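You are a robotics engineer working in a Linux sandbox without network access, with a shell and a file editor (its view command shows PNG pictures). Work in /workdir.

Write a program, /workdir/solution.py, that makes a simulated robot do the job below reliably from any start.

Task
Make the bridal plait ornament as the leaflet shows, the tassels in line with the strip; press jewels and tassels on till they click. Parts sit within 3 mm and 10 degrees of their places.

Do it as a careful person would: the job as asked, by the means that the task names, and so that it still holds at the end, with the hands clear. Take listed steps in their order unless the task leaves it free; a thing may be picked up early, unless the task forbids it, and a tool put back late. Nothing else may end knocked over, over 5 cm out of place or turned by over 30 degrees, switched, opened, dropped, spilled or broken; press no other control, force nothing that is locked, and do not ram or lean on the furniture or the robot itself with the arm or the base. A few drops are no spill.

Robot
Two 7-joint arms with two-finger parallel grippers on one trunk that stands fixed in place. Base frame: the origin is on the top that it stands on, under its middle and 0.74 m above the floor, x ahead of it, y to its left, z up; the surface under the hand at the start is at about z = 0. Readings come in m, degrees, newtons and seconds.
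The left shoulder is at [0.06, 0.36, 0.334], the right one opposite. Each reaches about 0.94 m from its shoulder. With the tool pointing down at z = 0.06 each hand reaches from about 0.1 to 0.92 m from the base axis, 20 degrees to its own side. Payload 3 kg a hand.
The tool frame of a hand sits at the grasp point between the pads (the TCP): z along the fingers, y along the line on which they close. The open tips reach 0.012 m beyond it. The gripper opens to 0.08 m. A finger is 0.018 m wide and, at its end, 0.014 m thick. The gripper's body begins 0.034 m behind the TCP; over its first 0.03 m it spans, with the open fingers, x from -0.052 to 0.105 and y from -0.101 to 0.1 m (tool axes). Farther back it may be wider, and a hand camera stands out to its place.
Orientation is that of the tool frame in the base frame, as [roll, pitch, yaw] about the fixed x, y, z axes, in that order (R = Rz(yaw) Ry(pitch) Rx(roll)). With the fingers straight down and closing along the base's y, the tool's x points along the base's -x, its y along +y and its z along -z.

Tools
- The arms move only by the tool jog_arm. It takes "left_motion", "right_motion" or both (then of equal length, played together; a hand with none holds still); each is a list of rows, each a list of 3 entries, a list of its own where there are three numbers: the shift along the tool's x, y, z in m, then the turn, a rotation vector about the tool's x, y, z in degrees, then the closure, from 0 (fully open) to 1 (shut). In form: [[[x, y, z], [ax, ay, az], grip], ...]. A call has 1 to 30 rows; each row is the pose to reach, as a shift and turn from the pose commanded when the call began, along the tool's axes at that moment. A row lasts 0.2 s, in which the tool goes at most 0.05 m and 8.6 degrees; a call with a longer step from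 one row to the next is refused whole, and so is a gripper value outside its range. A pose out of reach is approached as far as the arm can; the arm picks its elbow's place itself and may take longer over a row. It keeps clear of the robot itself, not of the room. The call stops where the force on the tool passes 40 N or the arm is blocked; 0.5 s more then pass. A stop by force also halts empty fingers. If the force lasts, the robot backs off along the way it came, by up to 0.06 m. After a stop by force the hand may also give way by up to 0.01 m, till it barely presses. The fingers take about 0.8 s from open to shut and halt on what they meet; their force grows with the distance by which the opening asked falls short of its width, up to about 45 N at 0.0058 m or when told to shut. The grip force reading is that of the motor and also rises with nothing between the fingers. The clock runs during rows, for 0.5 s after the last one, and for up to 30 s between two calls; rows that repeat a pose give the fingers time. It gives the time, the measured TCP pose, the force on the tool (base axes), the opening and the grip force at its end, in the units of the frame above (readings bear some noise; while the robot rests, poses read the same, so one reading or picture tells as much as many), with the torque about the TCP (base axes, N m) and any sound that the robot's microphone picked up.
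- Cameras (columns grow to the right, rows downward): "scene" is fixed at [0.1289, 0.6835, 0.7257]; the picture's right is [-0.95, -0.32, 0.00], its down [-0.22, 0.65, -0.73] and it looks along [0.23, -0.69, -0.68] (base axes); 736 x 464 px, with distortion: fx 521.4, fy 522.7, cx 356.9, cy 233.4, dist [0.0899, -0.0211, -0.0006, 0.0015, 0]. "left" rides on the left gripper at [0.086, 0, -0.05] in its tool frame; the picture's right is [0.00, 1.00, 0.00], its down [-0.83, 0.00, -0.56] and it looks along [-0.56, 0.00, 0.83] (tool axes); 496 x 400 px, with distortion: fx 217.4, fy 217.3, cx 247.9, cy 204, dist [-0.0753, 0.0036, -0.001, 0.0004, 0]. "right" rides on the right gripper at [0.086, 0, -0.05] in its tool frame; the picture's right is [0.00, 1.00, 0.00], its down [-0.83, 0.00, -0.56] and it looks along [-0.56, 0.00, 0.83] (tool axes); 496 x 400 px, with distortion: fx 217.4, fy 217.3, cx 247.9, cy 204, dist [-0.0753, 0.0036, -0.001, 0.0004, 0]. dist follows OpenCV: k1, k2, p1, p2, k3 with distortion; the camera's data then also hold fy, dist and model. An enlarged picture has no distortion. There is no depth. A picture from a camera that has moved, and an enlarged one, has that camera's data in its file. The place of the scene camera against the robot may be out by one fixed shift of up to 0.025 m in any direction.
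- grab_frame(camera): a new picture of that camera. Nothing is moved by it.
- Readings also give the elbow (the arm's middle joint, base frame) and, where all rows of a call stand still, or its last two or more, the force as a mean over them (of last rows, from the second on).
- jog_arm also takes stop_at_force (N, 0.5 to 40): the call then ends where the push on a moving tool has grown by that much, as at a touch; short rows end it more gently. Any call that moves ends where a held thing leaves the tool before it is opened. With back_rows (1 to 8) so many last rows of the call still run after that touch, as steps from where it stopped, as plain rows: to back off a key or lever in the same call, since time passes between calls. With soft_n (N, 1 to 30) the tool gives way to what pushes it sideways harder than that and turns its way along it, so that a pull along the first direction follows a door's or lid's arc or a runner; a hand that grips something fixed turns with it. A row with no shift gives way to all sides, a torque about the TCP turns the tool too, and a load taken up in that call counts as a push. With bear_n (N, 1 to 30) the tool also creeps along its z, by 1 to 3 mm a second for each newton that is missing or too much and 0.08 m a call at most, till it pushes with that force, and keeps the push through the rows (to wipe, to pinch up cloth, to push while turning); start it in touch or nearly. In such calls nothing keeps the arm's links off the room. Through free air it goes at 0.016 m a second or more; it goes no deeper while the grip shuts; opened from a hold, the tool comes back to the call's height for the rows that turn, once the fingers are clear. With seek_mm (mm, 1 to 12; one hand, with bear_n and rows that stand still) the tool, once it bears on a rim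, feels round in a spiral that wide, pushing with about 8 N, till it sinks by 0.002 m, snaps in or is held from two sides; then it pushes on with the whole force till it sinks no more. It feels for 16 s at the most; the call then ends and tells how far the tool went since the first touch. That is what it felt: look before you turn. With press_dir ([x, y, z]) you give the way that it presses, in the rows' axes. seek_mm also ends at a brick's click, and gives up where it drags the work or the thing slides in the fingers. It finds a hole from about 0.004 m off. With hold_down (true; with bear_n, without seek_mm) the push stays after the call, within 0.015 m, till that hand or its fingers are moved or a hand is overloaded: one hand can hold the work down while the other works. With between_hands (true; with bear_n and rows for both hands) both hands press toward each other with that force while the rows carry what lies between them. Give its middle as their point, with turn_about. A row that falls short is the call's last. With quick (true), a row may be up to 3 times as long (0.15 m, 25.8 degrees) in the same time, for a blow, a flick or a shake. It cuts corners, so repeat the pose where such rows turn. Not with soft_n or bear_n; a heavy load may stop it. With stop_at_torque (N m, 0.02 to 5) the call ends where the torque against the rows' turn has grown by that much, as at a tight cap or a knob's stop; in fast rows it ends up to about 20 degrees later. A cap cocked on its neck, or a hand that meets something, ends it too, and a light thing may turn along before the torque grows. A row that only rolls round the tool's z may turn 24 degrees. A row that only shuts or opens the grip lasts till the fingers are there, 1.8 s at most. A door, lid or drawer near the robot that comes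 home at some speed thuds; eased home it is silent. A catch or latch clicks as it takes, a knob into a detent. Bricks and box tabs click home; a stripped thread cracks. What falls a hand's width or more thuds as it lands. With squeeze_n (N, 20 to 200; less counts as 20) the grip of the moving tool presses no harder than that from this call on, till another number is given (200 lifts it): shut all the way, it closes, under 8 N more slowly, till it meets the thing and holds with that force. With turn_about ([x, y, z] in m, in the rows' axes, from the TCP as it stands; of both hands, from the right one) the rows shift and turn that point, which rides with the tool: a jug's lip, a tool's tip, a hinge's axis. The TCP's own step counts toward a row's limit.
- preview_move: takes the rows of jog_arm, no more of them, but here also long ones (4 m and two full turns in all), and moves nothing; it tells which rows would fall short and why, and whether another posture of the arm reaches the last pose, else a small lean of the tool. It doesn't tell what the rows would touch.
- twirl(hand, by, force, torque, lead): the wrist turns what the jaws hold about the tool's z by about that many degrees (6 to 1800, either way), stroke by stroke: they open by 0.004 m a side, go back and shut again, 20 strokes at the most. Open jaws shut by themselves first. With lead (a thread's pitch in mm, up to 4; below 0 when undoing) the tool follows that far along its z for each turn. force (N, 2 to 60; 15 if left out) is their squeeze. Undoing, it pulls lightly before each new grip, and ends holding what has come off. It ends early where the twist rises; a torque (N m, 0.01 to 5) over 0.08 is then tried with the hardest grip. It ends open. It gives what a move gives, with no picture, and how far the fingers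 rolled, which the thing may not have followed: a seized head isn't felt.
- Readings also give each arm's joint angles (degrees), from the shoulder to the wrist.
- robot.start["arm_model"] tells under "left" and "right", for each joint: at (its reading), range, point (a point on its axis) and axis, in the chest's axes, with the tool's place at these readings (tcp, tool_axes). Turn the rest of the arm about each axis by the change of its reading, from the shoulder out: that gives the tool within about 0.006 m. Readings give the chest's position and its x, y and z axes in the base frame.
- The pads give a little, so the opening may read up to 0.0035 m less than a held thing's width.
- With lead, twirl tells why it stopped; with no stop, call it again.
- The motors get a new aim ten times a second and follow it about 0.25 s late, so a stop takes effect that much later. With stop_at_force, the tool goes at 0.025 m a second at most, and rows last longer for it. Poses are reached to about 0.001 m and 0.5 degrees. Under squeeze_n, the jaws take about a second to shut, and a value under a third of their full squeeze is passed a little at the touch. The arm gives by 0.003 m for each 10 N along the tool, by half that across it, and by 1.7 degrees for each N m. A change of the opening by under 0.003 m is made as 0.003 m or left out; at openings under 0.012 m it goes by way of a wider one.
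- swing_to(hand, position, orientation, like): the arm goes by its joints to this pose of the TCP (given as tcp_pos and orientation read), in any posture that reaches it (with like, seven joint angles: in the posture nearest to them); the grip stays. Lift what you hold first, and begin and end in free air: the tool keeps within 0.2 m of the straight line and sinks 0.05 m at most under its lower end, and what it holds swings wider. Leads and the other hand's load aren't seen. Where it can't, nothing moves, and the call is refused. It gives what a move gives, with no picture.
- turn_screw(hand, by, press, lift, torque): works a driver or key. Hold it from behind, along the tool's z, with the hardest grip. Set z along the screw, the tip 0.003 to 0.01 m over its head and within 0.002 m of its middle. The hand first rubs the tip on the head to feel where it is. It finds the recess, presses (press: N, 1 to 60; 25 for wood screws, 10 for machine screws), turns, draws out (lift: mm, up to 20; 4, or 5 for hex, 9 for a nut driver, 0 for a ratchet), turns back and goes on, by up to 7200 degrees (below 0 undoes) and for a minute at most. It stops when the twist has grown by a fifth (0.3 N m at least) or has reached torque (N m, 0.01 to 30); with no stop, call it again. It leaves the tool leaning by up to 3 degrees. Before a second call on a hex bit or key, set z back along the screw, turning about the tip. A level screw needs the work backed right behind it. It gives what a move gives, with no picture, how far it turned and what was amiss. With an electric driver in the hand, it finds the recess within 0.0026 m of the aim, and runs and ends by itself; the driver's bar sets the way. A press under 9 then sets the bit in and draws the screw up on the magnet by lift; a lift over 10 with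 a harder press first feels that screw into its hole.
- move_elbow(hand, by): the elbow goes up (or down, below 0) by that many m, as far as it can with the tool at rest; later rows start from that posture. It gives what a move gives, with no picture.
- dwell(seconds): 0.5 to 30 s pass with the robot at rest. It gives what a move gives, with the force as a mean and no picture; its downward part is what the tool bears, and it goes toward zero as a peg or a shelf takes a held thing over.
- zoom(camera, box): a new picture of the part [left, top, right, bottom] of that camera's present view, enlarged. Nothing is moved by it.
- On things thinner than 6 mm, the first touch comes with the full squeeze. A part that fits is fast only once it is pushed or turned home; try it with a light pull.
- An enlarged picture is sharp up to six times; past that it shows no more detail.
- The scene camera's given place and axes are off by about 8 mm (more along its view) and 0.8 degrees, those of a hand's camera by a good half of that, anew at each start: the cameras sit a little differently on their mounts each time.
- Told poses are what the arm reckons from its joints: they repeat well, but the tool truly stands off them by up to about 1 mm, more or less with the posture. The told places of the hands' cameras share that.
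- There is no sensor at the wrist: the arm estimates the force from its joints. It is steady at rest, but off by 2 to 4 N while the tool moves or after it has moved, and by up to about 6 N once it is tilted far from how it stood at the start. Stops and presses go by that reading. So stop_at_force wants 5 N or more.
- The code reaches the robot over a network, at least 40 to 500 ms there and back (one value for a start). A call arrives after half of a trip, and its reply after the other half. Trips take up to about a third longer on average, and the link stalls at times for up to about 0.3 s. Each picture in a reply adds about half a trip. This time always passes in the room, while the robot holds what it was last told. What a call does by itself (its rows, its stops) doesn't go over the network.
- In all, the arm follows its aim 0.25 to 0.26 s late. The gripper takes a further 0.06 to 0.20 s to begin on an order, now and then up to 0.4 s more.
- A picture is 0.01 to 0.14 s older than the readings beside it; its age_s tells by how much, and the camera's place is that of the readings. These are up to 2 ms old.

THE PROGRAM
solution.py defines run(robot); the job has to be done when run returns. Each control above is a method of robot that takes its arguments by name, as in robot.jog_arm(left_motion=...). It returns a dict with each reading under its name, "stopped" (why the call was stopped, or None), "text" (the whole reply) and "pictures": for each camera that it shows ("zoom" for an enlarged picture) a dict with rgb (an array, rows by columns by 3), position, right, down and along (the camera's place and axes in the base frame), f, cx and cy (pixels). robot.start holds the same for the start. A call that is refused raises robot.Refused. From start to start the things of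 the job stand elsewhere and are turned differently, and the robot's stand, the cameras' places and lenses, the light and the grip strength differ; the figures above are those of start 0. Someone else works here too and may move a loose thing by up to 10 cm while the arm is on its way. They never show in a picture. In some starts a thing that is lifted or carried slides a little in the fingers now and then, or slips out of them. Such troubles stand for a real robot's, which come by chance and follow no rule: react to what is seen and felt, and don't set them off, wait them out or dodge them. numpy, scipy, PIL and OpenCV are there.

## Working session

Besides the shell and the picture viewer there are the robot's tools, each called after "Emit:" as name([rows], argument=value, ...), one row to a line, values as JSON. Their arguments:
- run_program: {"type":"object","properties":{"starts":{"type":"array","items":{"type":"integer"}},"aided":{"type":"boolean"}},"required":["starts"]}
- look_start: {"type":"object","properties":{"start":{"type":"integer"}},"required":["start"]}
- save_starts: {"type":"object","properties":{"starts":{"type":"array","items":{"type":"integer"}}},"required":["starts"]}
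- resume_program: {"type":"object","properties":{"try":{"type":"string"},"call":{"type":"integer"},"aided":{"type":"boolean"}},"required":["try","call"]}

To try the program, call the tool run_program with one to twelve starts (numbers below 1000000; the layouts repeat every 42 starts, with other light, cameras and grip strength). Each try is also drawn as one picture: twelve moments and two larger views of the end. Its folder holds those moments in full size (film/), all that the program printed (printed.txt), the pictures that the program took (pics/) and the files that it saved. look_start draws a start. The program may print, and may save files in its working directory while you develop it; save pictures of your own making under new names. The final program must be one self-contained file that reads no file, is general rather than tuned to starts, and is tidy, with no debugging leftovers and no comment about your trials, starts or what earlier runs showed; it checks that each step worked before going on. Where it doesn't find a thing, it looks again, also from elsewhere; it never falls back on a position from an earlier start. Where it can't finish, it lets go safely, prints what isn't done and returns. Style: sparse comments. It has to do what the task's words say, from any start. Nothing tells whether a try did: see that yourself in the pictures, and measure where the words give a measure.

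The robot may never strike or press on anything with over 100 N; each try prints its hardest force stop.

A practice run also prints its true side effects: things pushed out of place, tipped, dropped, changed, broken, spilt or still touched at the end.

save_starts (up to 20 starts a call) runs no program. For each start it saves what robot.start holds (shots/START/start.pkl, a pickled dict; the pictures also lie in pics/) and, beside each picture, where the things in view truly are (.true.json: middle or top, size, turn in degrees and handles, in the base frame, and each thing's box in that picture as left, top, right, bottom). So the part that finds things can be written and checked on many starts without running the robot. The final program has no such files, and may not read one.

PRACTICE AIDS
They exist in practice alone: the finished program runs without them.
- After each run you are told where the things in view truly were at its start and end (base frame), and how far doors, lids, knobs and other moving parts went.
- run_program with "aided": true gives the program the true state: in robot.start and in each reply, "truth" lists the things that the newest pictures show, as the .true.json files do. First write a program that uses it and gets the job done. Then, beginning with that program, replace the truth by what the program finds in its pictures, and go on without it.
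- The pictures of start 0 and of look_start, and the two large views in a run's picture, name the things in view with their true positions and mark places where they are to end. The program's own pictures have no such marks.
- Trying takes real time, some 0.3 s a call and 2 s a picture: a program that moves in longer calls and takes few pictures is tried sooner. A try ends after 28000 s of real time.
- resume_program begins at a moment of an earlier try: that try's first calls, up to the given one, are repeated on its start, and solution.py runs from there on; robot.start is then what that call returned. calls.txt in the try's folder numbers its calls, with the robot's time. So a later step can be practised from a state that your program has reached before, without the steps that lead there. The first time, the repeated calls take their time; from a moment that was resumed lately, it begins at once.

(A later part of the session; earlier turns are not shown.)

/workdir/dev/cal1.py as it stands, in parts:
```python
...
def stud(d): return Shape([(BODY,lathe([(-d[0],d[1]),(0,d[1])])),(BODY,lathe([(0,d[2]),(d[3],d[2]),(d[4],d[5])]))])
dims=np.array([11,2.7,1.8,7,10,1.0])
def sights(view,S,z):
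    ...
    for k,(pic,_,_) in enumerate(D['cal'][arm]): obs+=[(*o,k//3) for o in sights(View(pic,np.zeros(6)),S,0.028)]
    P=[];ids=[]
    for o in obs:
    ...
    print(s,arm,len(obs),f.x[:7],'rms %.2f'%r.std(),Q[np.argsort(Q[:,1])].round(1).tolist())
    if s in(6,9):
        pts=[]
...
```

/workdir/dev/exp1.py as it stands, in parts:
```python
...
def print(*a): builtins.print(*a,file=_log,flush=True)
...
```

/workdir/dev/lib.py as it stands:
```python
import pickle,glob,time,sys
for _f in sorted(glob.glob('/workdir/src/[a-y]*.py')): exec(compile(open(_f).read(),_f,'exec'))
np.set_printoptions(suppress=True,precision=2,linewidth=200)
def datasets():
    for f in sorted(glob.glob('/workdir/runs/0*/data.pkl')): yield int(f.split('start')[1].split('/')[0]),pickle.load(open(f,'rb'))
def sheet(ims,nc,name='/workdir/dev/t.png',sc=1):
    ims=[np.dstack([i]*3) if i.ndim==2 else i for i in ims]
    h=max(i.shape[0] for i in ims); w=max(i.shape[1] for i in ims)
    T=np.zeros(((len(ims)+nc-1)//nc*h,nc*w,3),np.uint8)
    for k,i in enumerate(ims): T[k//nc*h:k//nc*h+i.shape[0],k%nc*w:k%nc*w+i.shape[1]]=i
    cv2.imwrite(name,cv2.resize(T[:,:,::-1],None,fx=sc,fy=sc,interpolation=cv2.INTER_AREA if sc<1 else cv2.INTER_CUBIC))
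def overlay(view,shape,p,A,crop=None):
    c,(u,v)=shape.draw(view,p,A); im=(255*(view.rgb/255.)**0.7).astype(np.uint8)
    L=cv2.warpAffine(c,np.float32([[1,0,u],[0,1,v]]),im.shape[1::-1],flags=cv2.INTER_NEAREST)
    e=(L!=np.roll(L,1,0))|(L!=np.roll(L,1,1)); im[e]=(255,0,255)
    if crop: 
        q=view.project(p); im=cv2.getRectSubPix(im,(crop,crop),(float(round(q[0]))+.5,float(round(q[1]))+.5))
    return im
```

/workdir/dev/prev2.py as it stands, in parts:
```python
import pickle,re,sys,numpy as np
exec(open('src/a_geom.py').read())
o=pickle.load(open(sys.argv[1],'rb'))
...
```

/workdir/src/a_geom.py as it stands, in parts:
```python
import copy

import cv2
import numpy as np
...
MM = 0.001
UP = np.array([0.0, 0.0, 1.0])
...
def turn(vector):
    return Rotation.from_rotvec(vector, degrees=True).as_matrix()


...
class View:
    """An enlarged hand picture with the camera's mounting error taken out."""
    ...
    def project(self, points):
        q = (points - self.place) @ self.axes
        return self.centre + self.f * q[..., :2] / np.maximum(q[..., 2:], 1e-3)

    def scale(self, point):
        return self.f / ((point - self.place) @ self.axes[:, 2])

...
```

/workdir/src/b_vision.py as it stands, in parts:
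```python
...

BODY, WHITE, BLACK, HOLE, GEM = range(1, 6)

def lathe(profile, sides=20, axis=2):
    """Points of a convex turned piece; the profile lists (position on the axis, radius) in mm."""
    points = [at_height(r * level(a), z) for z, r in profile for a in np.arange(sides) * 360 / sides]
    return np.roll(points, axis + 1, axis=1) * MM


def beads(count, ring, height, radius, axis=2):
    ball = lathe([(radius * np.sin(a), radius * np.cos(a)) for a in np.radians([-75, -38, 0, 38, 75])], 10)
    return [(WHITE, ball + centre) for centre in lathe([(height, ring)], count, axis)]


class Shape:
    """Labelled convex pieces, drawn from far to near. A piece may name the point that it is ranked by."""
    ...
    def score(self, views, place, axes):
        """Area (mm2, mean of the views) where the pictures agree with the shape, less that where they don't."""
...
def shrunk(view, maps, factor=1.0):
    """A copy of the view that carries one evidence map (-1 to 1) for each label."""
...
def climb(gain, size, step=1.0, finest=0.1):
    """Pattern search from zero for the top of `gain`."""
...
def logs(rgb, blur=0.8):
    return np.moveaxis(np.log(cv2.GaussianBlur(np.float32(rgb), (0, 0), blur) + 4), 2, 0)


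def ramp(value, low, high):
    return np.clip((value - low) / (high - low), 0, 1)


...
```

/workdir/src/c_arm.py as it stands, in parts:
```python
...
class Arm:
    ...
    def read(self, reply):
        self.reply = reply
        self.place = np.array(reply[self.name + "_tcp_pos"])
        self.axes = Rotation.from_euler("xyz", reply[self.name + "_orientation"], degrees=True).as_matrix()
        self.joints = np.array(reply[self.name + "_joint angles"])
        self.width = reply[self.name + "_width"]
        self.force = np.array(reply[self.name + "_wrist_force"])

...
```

View /workdir/runs/016_start0/film.png

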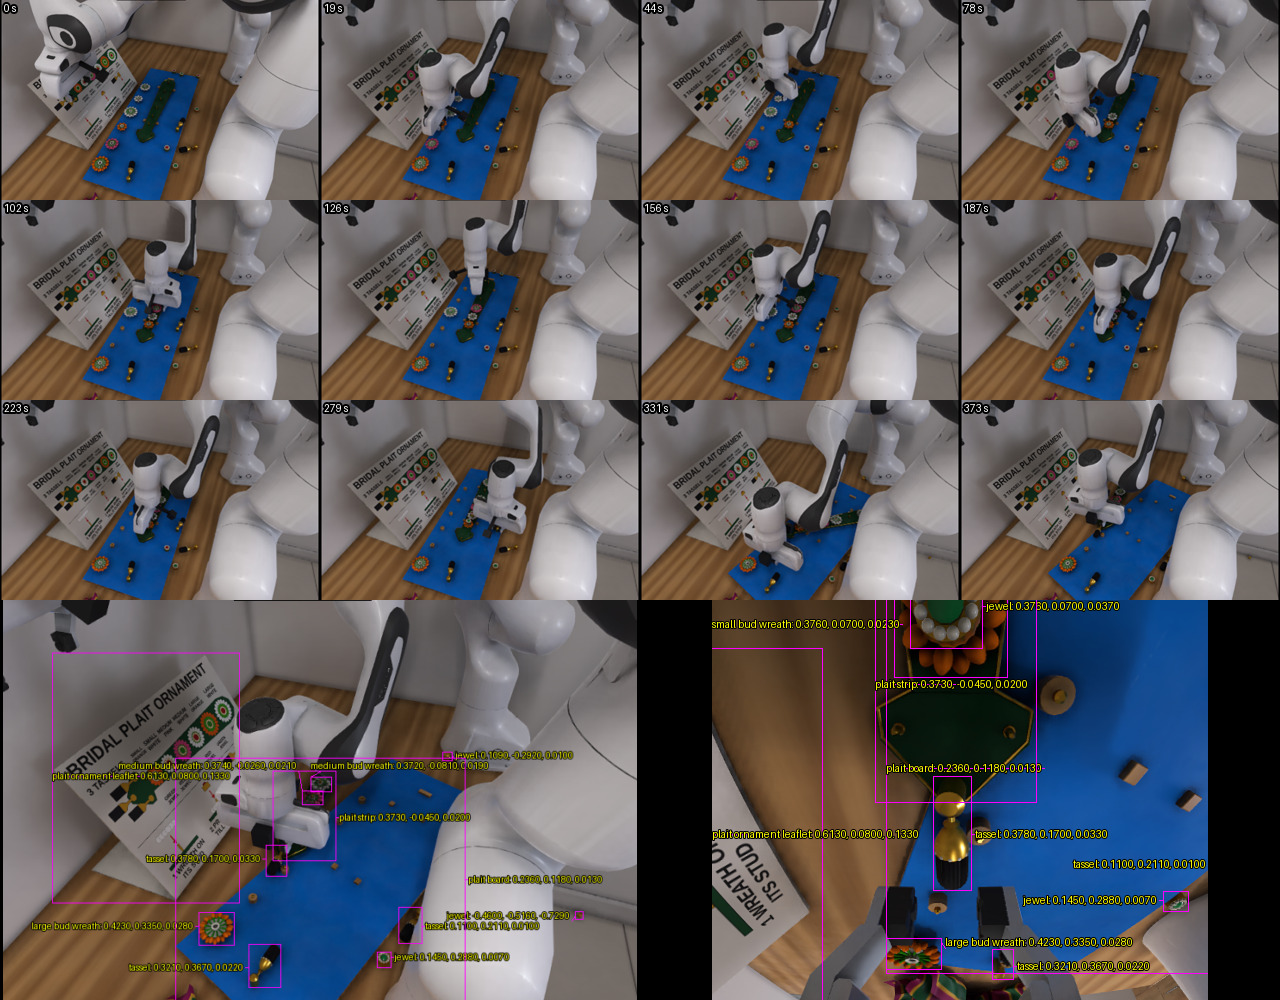

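```bash
cd /workdir
cat > dev/mounts.py <<'E'
src=open('/workdir/dev/cal1.py').read().split("    if s in(6,9)")[0].replace("dims=np.array([11,2.7,1.8,7,10,1.0])","dims=np.array([10.3,3,2.2,5,8.4,1.2]);M={}")
src=src.replace("    P=[];ids=[]","    obs=[o for o in obs if o[2][1]-D['X0'][1]<0.135]\n    P=[];ids=[]")
exec(src+"    M[s,arm]=np.r_[f.x[:3]*MM,f.x[3:6]]\n")
pickle.dump(M,open('/workdir/dev/mounts.pkl','wb'))
E
python dev/mounts.py | cut -c1-110
cat > dev/v3.py <<'E'
exec(open('/workdir/dev/lib.py').read())
M=pickle.load(open('/workdir/dev/mounts.pkl','rb')); ims=[]
X,Y=np.meshgrid(np.arange(0.66,0.0,-0.001),np.arange(0.65,-0.65,-0.001),indexing='ij'); P=np.dstack([X,Y,0*X+0.015])
for s,D in datasets():
    if s not in (18,25,31,15): continue
    out=np.zeros(P.shape,np.uint8); best=np.full(X.shape,9.)
    for arm,pic in D['survey']:
        v=View(pic,M.get((s,arm),np.zeros(6))); q=np.float32(v.project(P)); ok=(q[...,0]>0)&(q[...,1]>0)&(q[...,0]<v.rgb.shape[1]-1)&(q[...,1]<v.rgb.shape[0]-1)
        d=np.where(ok,np.linalg.norm(P-v.place,axis=2),9); m=d<best; best[m]=d[m]; out[m]=cv2.remap(v.rgb,q,None,cv2.INTER_LINEAR)[m]
    ims.append(out)
sheet(ims,2,sc=0.75)
E
python dev/v3.py
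```

```text
6 left 21 [-0.54 -0.42  3.05 -0.71  0.09  0.15 30.59] rms 0.12 [[-0.5, -95.4], [-0.5, -35.7], [-0.3, 19.5], [0
6 right 17 [ 0.51 -0.56 -6.    0.14 -0.17 -0.57 31.53] rms 0.15 [[-0.8, 20.0], [-0.9, 70.5], [-0.9, 116.5]]
9 left 23 [ 3.   -4.32 -4.91  0.06  0.38  0.27 29.33] rms 0.15 [[-0.4, -159.0], [-0.4, -95.0], [-0.3, -35.5], 
9 right 27 [-1.05  1.16 -4.31  0.15 -0.23  0.01 30.22] rms 0.11 [[-0.4, -35.4], [-0.3, 19.5], [-0.2, 70.1], [-
10 left 20 [ 1.02 -0.   12.54 -0.02  0.17  0.57 30.56] rms 0.13 [[-0.1, -159.5], [-0.3, -95.4], [-0.0, -35.8],
10 right 27 [-3.02  0.53 -0.6  -0.03 -0.17  0.07 30.45] rms 0.10 [[0.3, -35.3], [0.3, 19.7], [0.3, 70.3], [0.4
15 left 26 [-0.73 -0.1   3.59 -0.34  0.06 -0.06 30.95] rms 0.13 [[0.4, -35.5], [0.4, 19.4], [0.4, 70.4], [0.5,
15 right 5 [-5.7  -9.94  7.08 -2.02  1.5  -1.86 29.24] rms 0.11 [[2.2, 114.0]]
18 left 25 [  0.74   0.17 -12.35  -0.04   0.31  -0.86  29.99] rms 0.10 [[0.2, -158.6], [-0.1, -94.6], [-0.3, -
18 right 24 [ 0.91 -4.1  -3.77 -0.32 -0.25  0.42 30.33] rms 0.10 [[0.4, -35.6], [0.4, 19.3], [0.5, 69.9], [0.6
25 left 24 [-0.43 -0.44  7.55 -0.42  0.35  0.01 30.92] rms 0.17 [[-0.1, -35.5], [-0.3, 19.5], [-0.1, 70.2], [-
25 right 6 [ 1.26  5.03 -0.03  2.12 -1.96  0.72 31.63] rms 0.04 [[-2.9, 75.9], [-1.8, 118.9]]
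3 left 24 [ 5.89 -6.03  3.73 -0.5   0.64 -0.74 29.99] rms 0.20 [[-0.2, -159.8], [-0.5, -95.7], [-0.8, -35.9], 
3 right 21 [ 5.65 -2.9  11.74 -0.8   0.03 -0.28 31.09] rms 0.18 [[0.8, -34.5], [0.5, 20.0], [0.4, 70.6], [0.3,
31 left 26 [  0.57  -0.28 -12.75  -0.18   0.01   0.21  29.93] rms 0.13 [[0.2, -94.4], [0.2, -35.5], [0.1, 19.3
31 right 11 [-0.93 -4.78 -5.47 -0.56 -0.14  0.32 29.55] rms 0.07 [[0.8, 69.8], [0.4, 116.0]]
34 left 25 [ 3.65 -1.75 -3.75  0.08 -0.51 -0.02 29.82] rms 0.09 [[0.2, -96.0], [-0.0, -35.8], [-0.1, 19.1], [-
37 left 25 [-0.51 -1.1  -3.54 -0.79  0.19  0.39 30.29] rms 0.13 [[0.4, -95.7], [0.1, -35.7], [-0.0, 19.3], [-0
37 right 10 [-0.04 -2.05  4.2  -0.35 -0.59  0.23 33.89] rms 0.16 [[-0.9, 69.3], [-0.9, 115.3]]
```

View /workdir/dev/t.png

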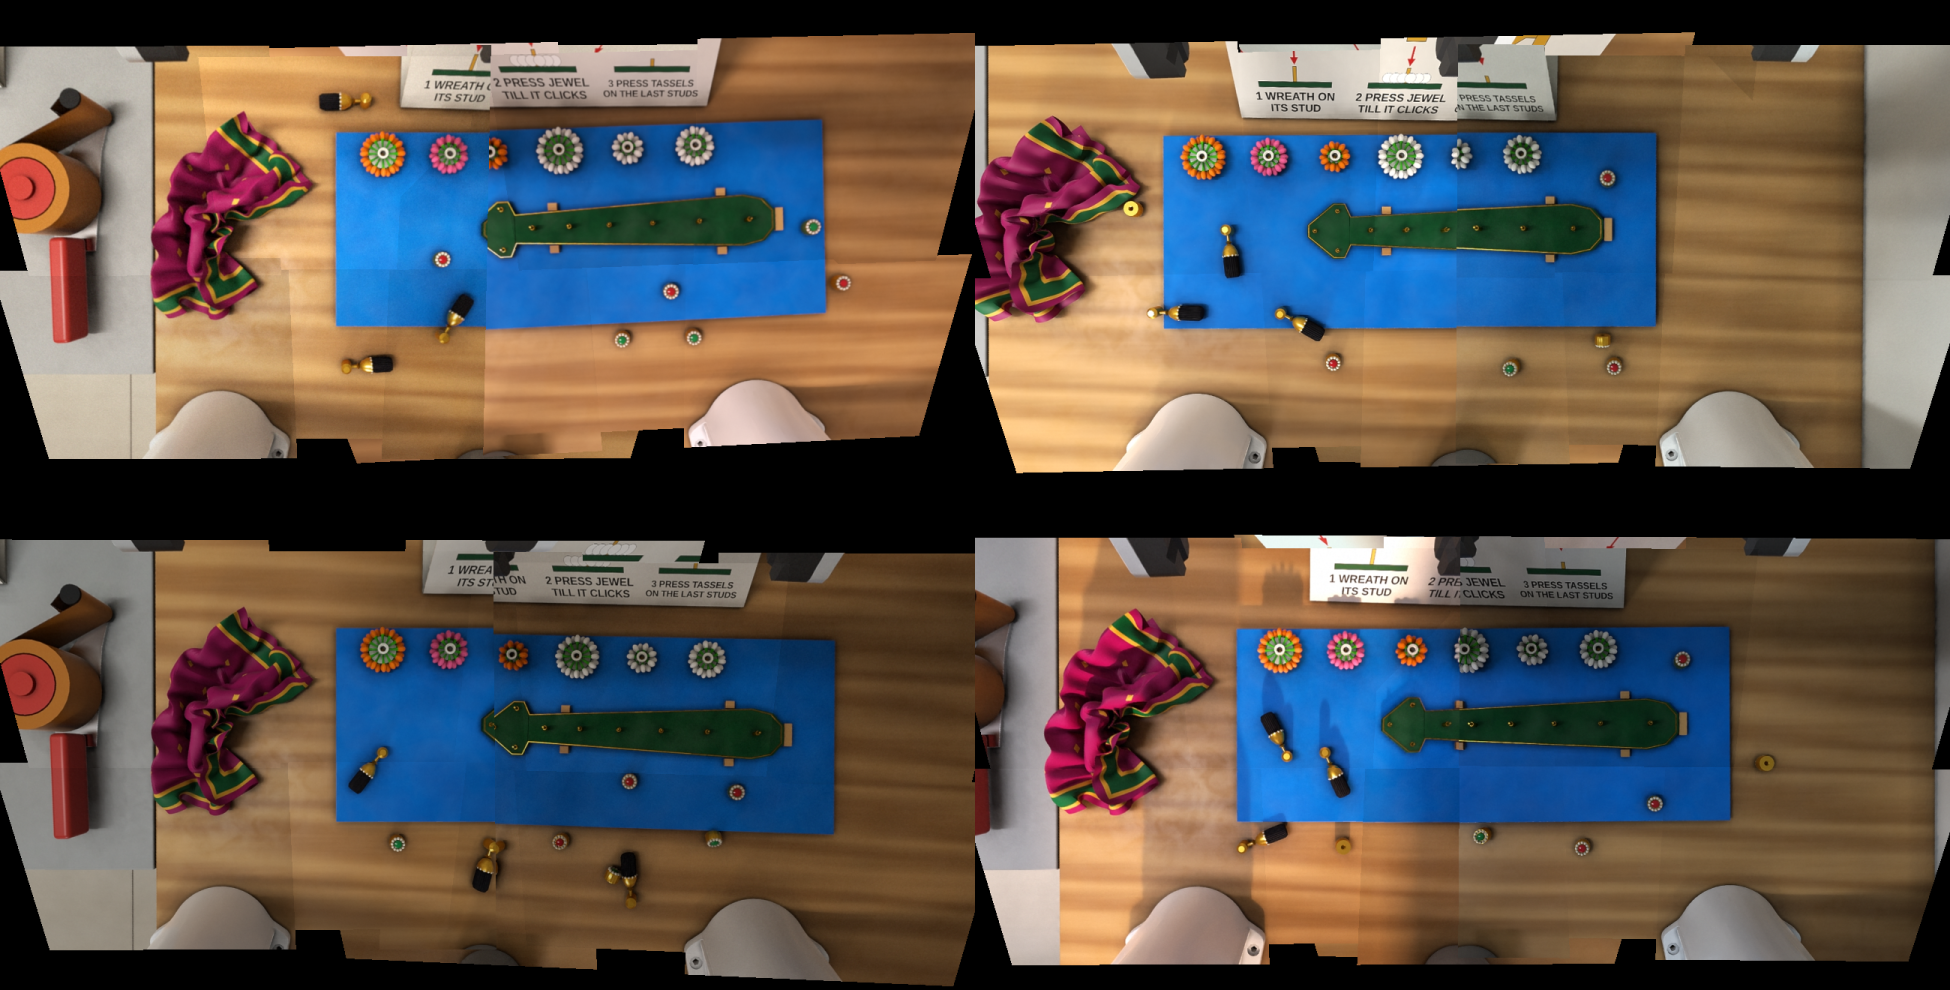

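```bash
cd /workdir && python - <<'E'
s=open('src/b_vision.py').read()
s+='''

def part_evidence(rgb):
    """Per pixel, how much it looks like a jewel or tassel rather than the wooden top or the blue board."""
    r, g, b = logs(rgb)
    warm, yellow, light = r - g, g - b, np.maximum(r, np.maximum(g, b))
    blue = ramp(-yellow, 0.1, 0.25) * ramp(-warm, 0.2, 0.4)
    woody = (warm > 0.12) & (warm < 0.55) & (yellow > 0.22) & (yellow < 0.7) & (light > np.percentile(light, 70) - 0.9)
    tone = [np.median(warm[woody]), np.median(yellow[woody])] if woody.mean() > 0.08 else [0.32, 0.45]
    ground = np.percentile(light, 55)
    black = ramp(ground - light, 0.7, 1.0) * (1 - ramp(np.hypot(warm, yellow), 0.3, 0.5))
    white = ramp(np.hypot(warm - 0.15 * tone[0], yellow - 0.1 * tone[1]) / np.hypot(*tone), 0.65, 0.45)
    white *= ramp(light - ground, -0.9, -0.6)
    red = ramp(warm - np.maximum(yellow, 0), 0.5, 0.8)
    green = ramp(-warm, 0.35, 0.6) * ramp(yellow, 0.15, 0.35)
    gold = ramp(yellow - tone[1], 0.18, 0.36)
    olive = (1 - blue) * ramp(tone[0] - warm, 0.15, 0.3)
    body = np.maximum.reduce([black, white, red, gold, olive])
    closed = cv2.morphologyEx(light, cv2.MORPH_CLOSE, np.ones((41, 41)))
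    hole = ramp(closed - light, 0.1, 0.4) * ramp(warm, 0.25, 0.45) * (1 - red)
    return {BODY: 2 * body - 1 - 0.7 * np.maximum.reduce([white, black, red, hole]), WHITE: body + 2 * white - 1.5,
            BLACK: body + black - 1, HOLE: body + 3 * hole - 1, RED: body + 2 * red - 1, GREEN: body + 2 * green - 1}
'''
s=s.replace("BODY, WHITE, BLACK, HOLE, GEM = range(1, 6)","BODY, WHITE, BLACK, HOLE, GEM, RED, GREEN = range(1, 8)")
open('src/b_vision.py','w').write(s)
E
cat > dev/v1.py <<'E'
exec(open('/workdir/dev/lib.py').read())
def show(m):
    L=[BODY,WHITE,BLACK,HOLE,RED,GREEN]; C=np.array([[255,200,0],[255,255,255],[90,90,160],[255,0,255],[255,0,0],[0,255,0]])
    a=np.dstack([m[k] for k in L]); return np.uint8(C[a.argmax(2)]*np.clip(a.max(2)*0.5+0.5,0,1)[...,None])
ims=[]
for nm in ('jewel','tassel'):
  for s,D in datasets():
    for t,arm,ps in D['parts']:
        if nm in t['name']:
            im=show(part_evidence(ps[1]['rgb'])); im=cv2.resize(im,(170,135),interpolation=cv2.INTER_AREA); cv2.putText(im,f"{len(ims)}",(3,14),0,0.5,(255,255,0),1); ims.append(im)
sheet(ims,10)
E
python dev/v1.py
```

```text
(no output)
```

View /workdir/dev/t.png

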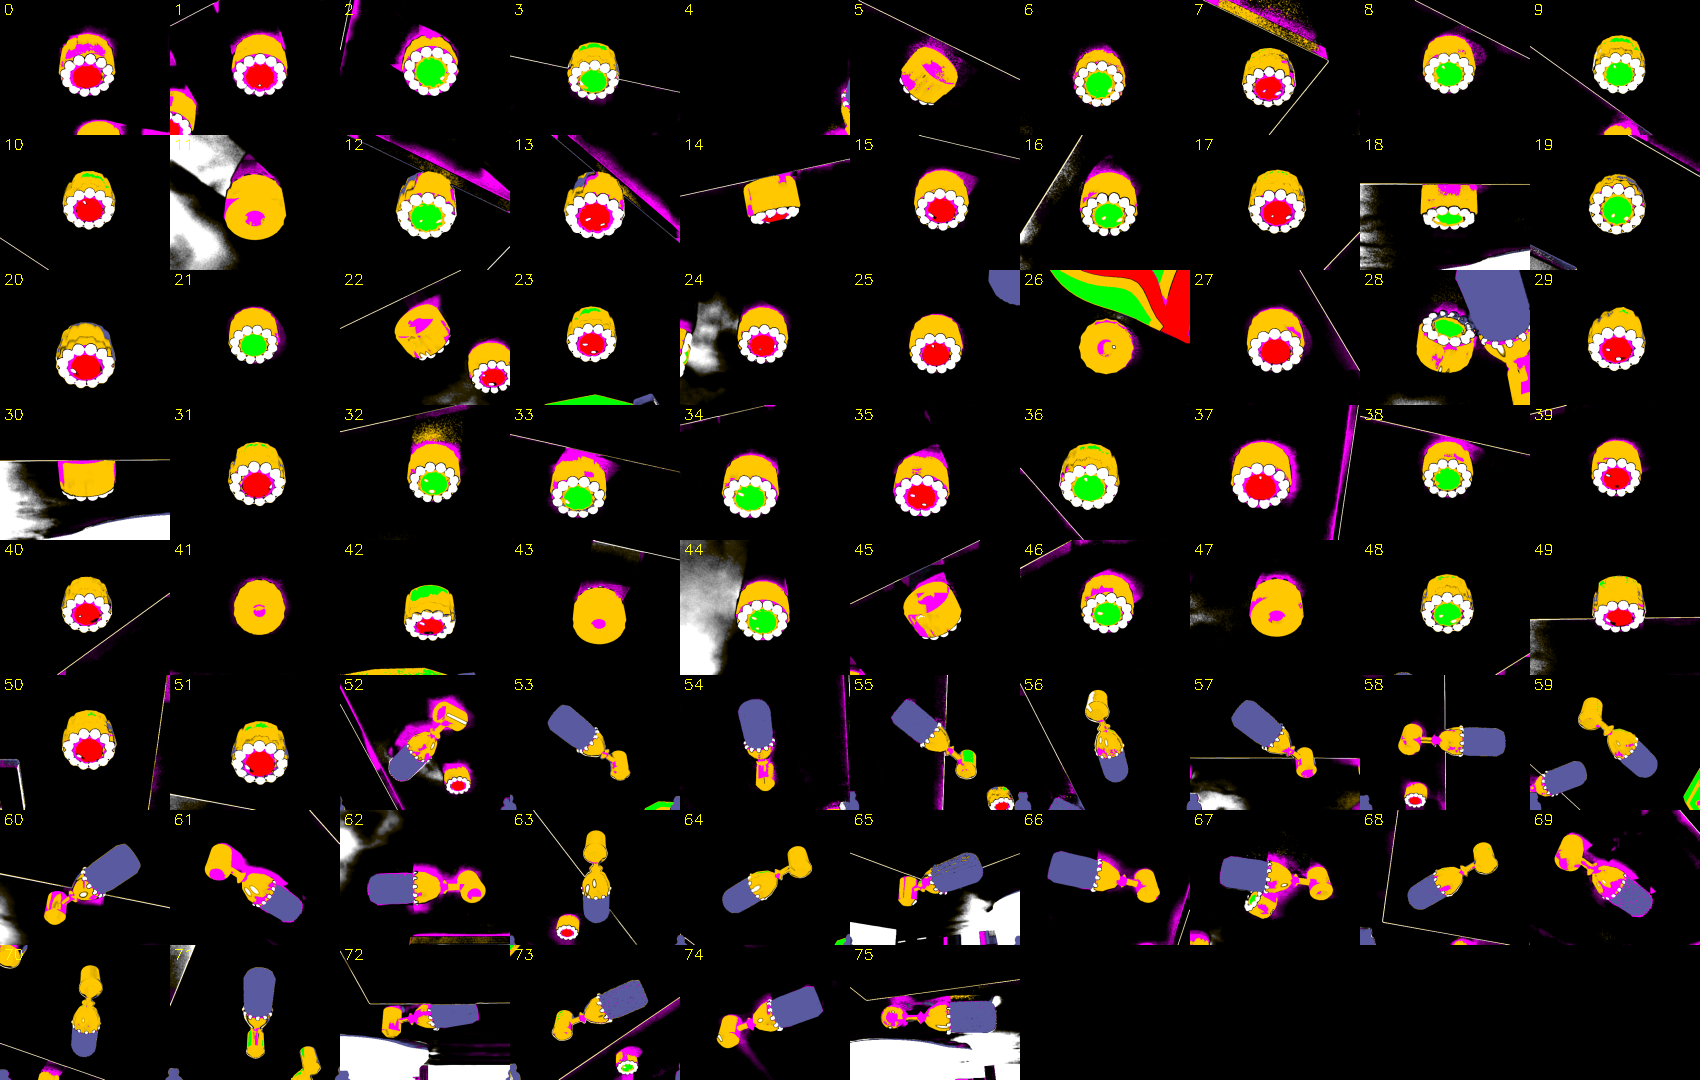

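```bash
cd /workdir && cat >> dev/lib.py <<'E'
def closeups(nm):
    M=pickle.load(open('/workdir/dev/mounts.pkl','rb')); out=[]
    for s,D in datasets():
        for t,arm,ps in D['parts']:
            if nm in t['name']: out.append((s,arm,t,[View(p,M[s,arm]) for p in ps],(s,arm) not in ((15,'right'),(25,'right'),(37,'right'),(31,'right'))))
    return out
def gam(im): return (255*(im/255.)**0.7).astype(np.uint8)
E
cat > dev/v1.py <<'E'
exec(open('/workdir/dev/lib.py').read())
J=closeups('jewel'); T=closeups('tassel'); D=pickle.load(open('runs/016_start0/exp.pkl','rb'))
ims=[gam(v.rgb) for v in (J[5][3][0],T[0][3][0],T[23][3][1],T[14][3][0])]
for tag in ('jewel0 grip','jewel0 held','jewel0 stud','jewel0 pressed','tassel0 grip','tassel0 held','tassel0 stud','tassel0 pressed'):
    ims.append(gam([d for d in D if d[0]==tag][0][2]['rgb']))
sheet(ims,4,sc=0.9)
E
python dev/v1.py
```

```text
(no output)
```

View /workdir/dev/t.png

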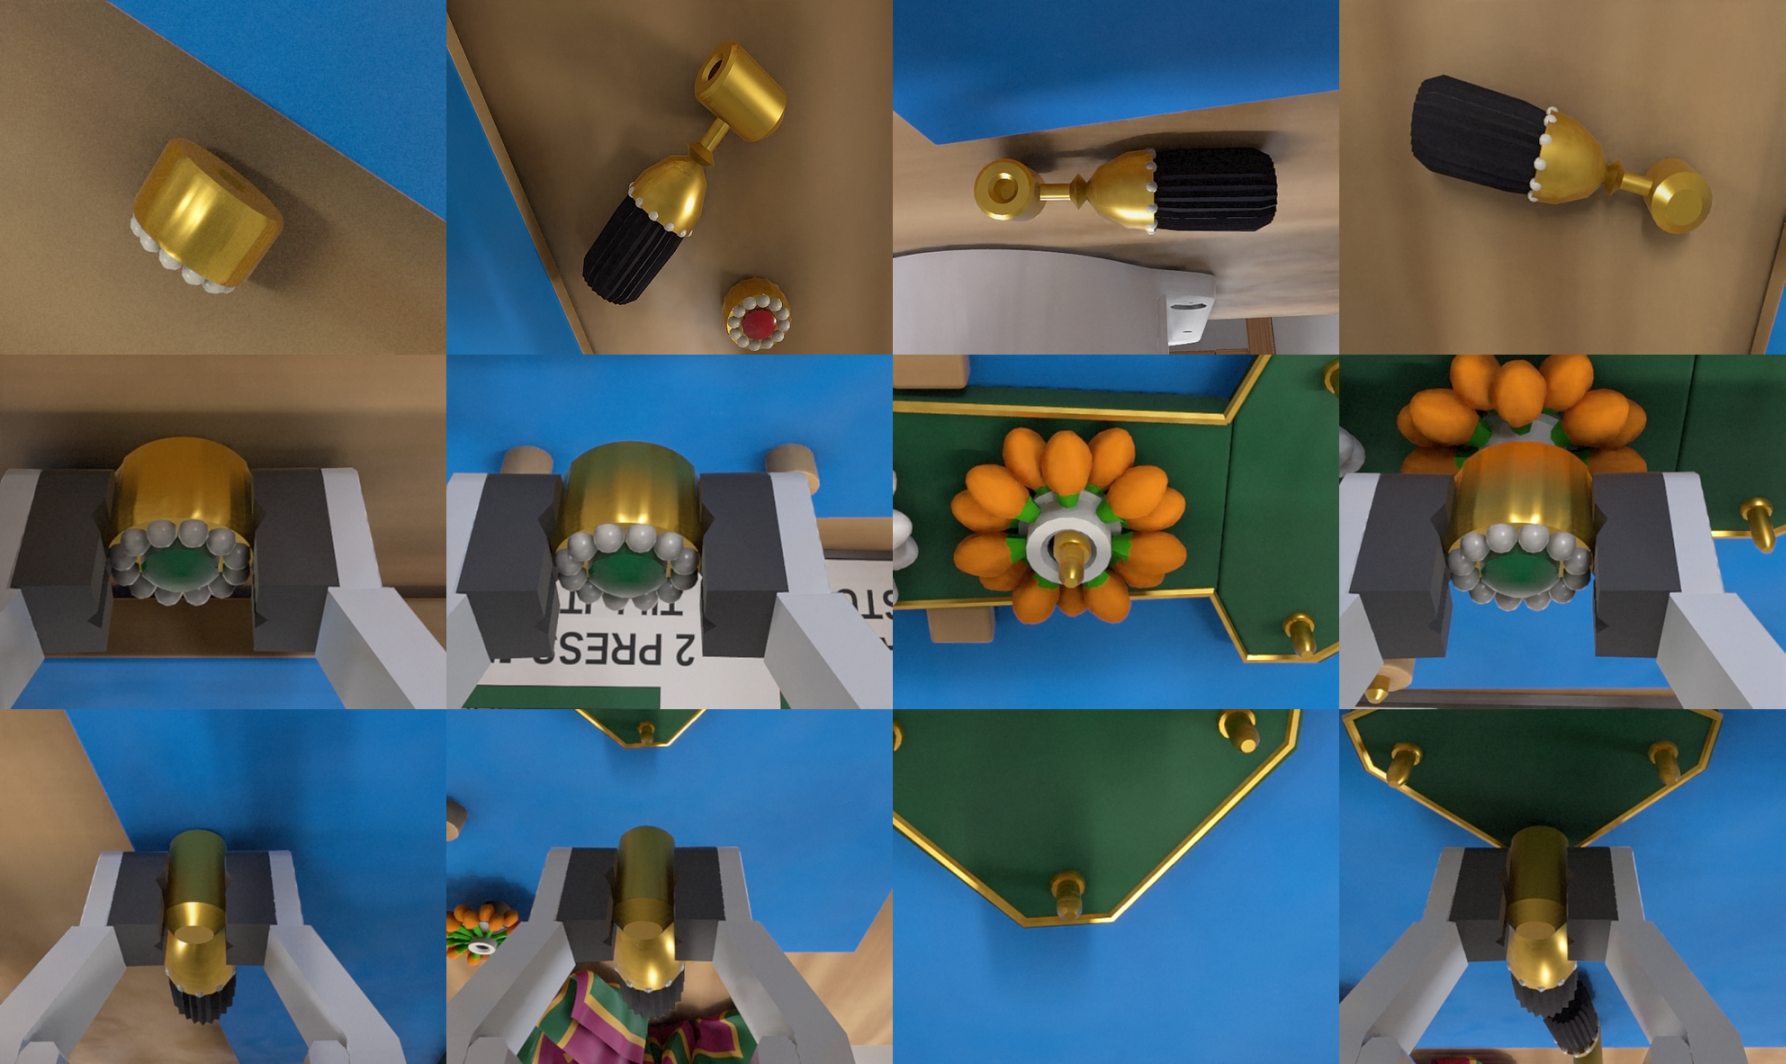

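```bash
cd /workdir && python - <<'E'
s=open('src/b_vision.py').read()
s=s[:s.index('def part_evidence')]
s+='''def colours(rgb, zoom):
    """Per pixel, 0 to 1 for each colour that tells parts from the wood and the blue board; zoom is px/mm."""
    r, g, b = logs(rgb)
    warm, yellow, light = r - g, g - b, np.maximum(r, np.maximum(g, b))
    shade = np.percentile(light, 55) - light
    woody = (warm > 0.12) & (warm < 0.55) & (yellow > 0.22) & (yellow < 0.7) & (shade < 0.8)
    tone = [np.median(warm[woody]), np.median(yellow[woody])] if woody.mean() > 0.08 else [0.32, 0.45]
    pale = ramp(np.hypot(warm - 0.15 * tone[0], yellow - 0.1 * tone[1]) / np.hypot(*tone), 0.65, 0.45)
    slope = sum(np.hypot(*np.gradient(cv2.GaussianBlur(layer, (0, 0), 0.2 * zoom))) for layer in (g, warm)) * zoom
    seen = SimpleNamespace(
        blue=ramp(-yellow, 0.1, 0.25) * ramp(-warm, 0.2, 0.4),
        black=ramp(shade, 0.7, 1.0) * ramp(np.hypot(warm, yellow), 0.6, 0.4),
        white=pale * ramp(shade, 0.9, 0.6),
        red=ramp(warm - np.maximum(yellow, 0), 0.5, 0.8),
        green=ramp(-warm, 0.35, 0.6) * ramp(yellow, 0.1, 0.3),
        gold=ramp(yellow - tone[1], 0.18, 0.36),
        rough=ramp(cv2.GaussianBlur(slope, (0, 0), 0.5 * zoom), 0.08, 0.3))
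    seen.pearl = cv2.morphologyEx(np.float32(seen.white), cv2.MORPH_TOPHAT, np.ones((int(7 * zoom) | 1,) * 2))
    olive = (1 - seen.blue) * (1 - pale) * ramp(tone[0] * np.clip(yellow / tone[1], 0, 1) - warm, 0.15, 0.3)
    seen.metal = np.maximum(seen.gold, olive)
    seen.body = np.maximum.reduce([seen.black, seen.pearl, seen.red, seen.metal])
    seen.body = cv2.morphologyEx(np.float32(seen.body), cv2.MORPH_CLOSE, np.ones((int(zoom) | 1,) * 2))
    return seen


def part_evidence(seen):
    body = seen.body
    return {BODY: 2 * body - 1 - 0.8 * np.maximum.reduce([seen.pearl, seen.black, seen.red]),
            WHITE: body + 2 * seen.pearl - 1.5, BLACK: 0.7 * body + 1.3 * seen.black - 1,
            GEM: body + 2 * np.maximum(seen.red, seen.green) - 1.5,
            HOLE: 2 * body - 2 + 2 * seen.rough, FLAT: 2 * body - 2 * seen.rough}
'''
s=s.replace("BODY, WHITE, BLACK, HOLE, GEM, RED, GREEN = range(1, 8)","BODY, WHITE, BLACK, HOLE, FLAT, GEM = range(1, 7)")
open('src/b_vision.py','w').write(s)
s=open('src/a_geom.py').read().replace("import copy\n","import copy\nfrom types import SimpleNamespace\n"); open('src/a_geom.py','w').write(s)
E
cat > dev/fit1.py <<'E'
exec(open('/workdir/dev/lib.py').read())
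def jewel(d): return Shape([(BODY,lathe([(0,d[0]),(d[1],d[0])]),-0.1*UP),(HOLE,lathe([(0,3.3)]),-0.2*UP),(GEM,lathe([(d[1],d[5]),(d[6],d[5]*.9),((d[6]+2*d[7])/3,d[5]*.55),(d[7],.5)])),*beads(12,d[2],d[3],d[4])])
def tassel(d):
    up=d[3]*MM*UP
    return Shape([(BODY,lathe([(0,d[0]-.7),(.7,d[0]),(d[1]-d[2],d[0]),(d[1],d[0]-d[2])]),up),(HOLE,lathe([(0,3.3)])),(FLAT,lathe([(d[1],3)])),
     (BODY,lathe([(6,1.7),(17,1.7)],8,0)+up),(BODY,lathe([(d[4]-1.5,1.7),(d[4],3.7),(d[4]+1.5,1.7)],10,0)+up),
     (BODY,lathe([(d[5],2),(d[5]+2.5,d[6]),(d[5]+8,d[7]),(d[8],d[9])],16,0)+up),(BLACK,lathe([(d[8],d[10]),(d[11]-3,d[12]),(d[11],d[13])],16,0)+up)])
def prep(vs,P,zoom):
    out=[]
    for v in vs:
        z=v.scale(P)*MM; out.append(shrunk(v,part_evidence(colours(v.rgb,z)),min(1,zoom/z)))
    return out
def refine(S,vs,p,A,mid,rad,step,fin):
    def pose(x):
        B=A@turn(x[3:]*57.3/rad); return p+(A-B)@mid+vs[0].axes@x[:3]*MM,B
    x,s=climb(lambda x:S.score(vs,*pose(x)),6,step,fin); return (s,*pose(x))
if __name__=='__main__':
  ims=[]
  for nm,mk,d,mid,rad in (('jewel',jewel,np.array([10.3,11.3,8,12.2,2.1,5.4,13,15.]),np.array([0,0,7.5])*MM,np.array([8,8,8])),('tassel',tassel,np.array([6.7,20,2.5,10,15,17.5,5.3,8.3,32,9.3,9,62,10,7.]),np.array([28,0,10])*MM,np.array([7,20,25]))):
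    C=[c for i,c in enumerate(closeups(nm)) if c[4] and i in ((1,3,5,7,9,11,14,21,22,23,40,42,44,45,48) if nm=='jewel' else (0,1,2,3,4,5,6,7,11,12,14,17,18))]
    S=mk(d); F=[]; t0=time.time()
    for s,arm,t,vs,_ in C:
        P=np.array(t['centre']); lo=prep(vs,P,2.5); hi=prep(vs,P,6)
        if nm=='jewel': H=[turn(UP*y)@turn([0,t['tilt'],0]) for y in (range(0,360,30) if 5<t['tilt']<175 else [0])]
        else: H=[turn(UP*(t['yaw']+y))@turn([r,0,0]) for y in (0,180) for r in ((t['tilt'],-t['tilt']) if t['tilt']>30 else [0])]
        b=max((refine(S,lo,P-A@mid,A,mid,rad,2,0.5) for A in H),key=lambda k:k[0]); b=refine(S,hi,*b[1:],mid,rad,.5,.06); F.append([hi,*b[1:],P])
    print(time.time()-t0)
    for it in range(4):
        x,sc=climb(lambda x:(lambda S:sum(S.score(*f[:3]) for f in F))(mk(d+x)),len(d),0.4,0.08); d=d+x; S=mk(d); print(d,sc/len(F))
        for f in F: f[1:3]=refine(S,*f[:3],mid,rad,.5,.06)[1:]
    for f in F:
        print((f[1]+f[2]@mid-f[3])*1000,round(f[1][2]*1000,1),np.degrees(np.arccos(f[2][2,2])).round(1),round(S.score(*f[:3])))
    for c,f in list(zip(C,F))[:8]: ims.append(overlay(c[3][1],S,f[1],f[2]))
  sheet(ims,4,sc=0.8)
E
python dev/fit1.py
```

```text
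6.808832406997681
[10.  11.5  7.9 12.2  1.9  5.  14.2 14.2] 407.8143872724482
[10.  11.5  7.8 12.3  1.9  5.  14.2 14.2] 412.75831987973334
[10.  11.5  7.8 12.3  1.9  5.  14.2 14.6] 413.771803067781
[10.  11.5  7.8 12.3  1.9  5.  14.2 14.6] 413.771803067781
[-0.24 -0.5   2.03] 1.5 0.4 462
[-0.99  0.42  2.9 ] 14.4 2.0 438
[-0.57  0.16 -1.16] 9.1 92.3 349
[-0.76  0.18 -0.  ] 11.5 1.6 428
[-0.16 -0.08  1.54] 13.0 1.6 460
[-0.35  0.35 -1.04] 13.4 171.6 359
[-0.68  0.7   0.65] 7.1 42.2 372
[-0.19 -0.09 -0.03] -0.5 0.4 482
[ 0.12 -0.2  -1.04] 10.2 91.8 342
[-0.41  0.36  0.44] 11.9 1.5 442
[-0.58  0.13 -0.18] 11.3 2.7 426
[ 0.04 -0.47  1.02] 0.5 1.0 470
[-0.8  -0.4  -0.28] 9.8 90.4 339
[ 0.36 -0.43  1.67] 13.2 2.8 424
4.939769744873047
[ 6.9 21.9  2.9 10.2 15.6 17.5  5.   8.7 35.2 10.2  9.7 61.9  9.6  6.7] 1104.5492694266113
[ 6.9 22.7  2.5 10.2 15.7 17.5  5.   8.6 35.6 10.2  9.7 61.9  9.6  6.7] 1127.9097836565722
[ 6.9 23.4  2.5 10.2 15.6 17.5  5.   8.6 35.6 10.3  9.7 61.9  9.6  6.7] 1134.2428656349382
[ 6.9 23.7  2.5 10.2 15.6 17.5  5.   8.6 35.6 10.3  9.7 61.9  9.6  6.7] 1137.8897876190852
[ 0.25  1.45 -1.5 ] -1.2 53.3 943
[-1.82  0.37 -0.14] 9.8 7.6 1393
[-0.63 -0.23 -3.14] -4.7 3.4 1528
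[-0.44 -0.34 -2.72] 7.0 11.5 1319
[-0.84 -2.94 -7.52] -1.3 13.2 825
[-0.4   1.56 -1.16] 8.8 6.7 1443
[ 1.18 -0.12 -1.29] 8.1 10.0 1221
[-0.61 -1.42 -2.89] 4.9 12.4 913
[-1.46 -3.78 -8.92] -6.1 20.4 842
[-0.77 -1.84 -2.51] 6.8 13.3 949
[-1.12  0.34 -0.62] -3.3 12.9 1358
[-0.54 -0.09 -1.37] -4.0 8.4 986
```

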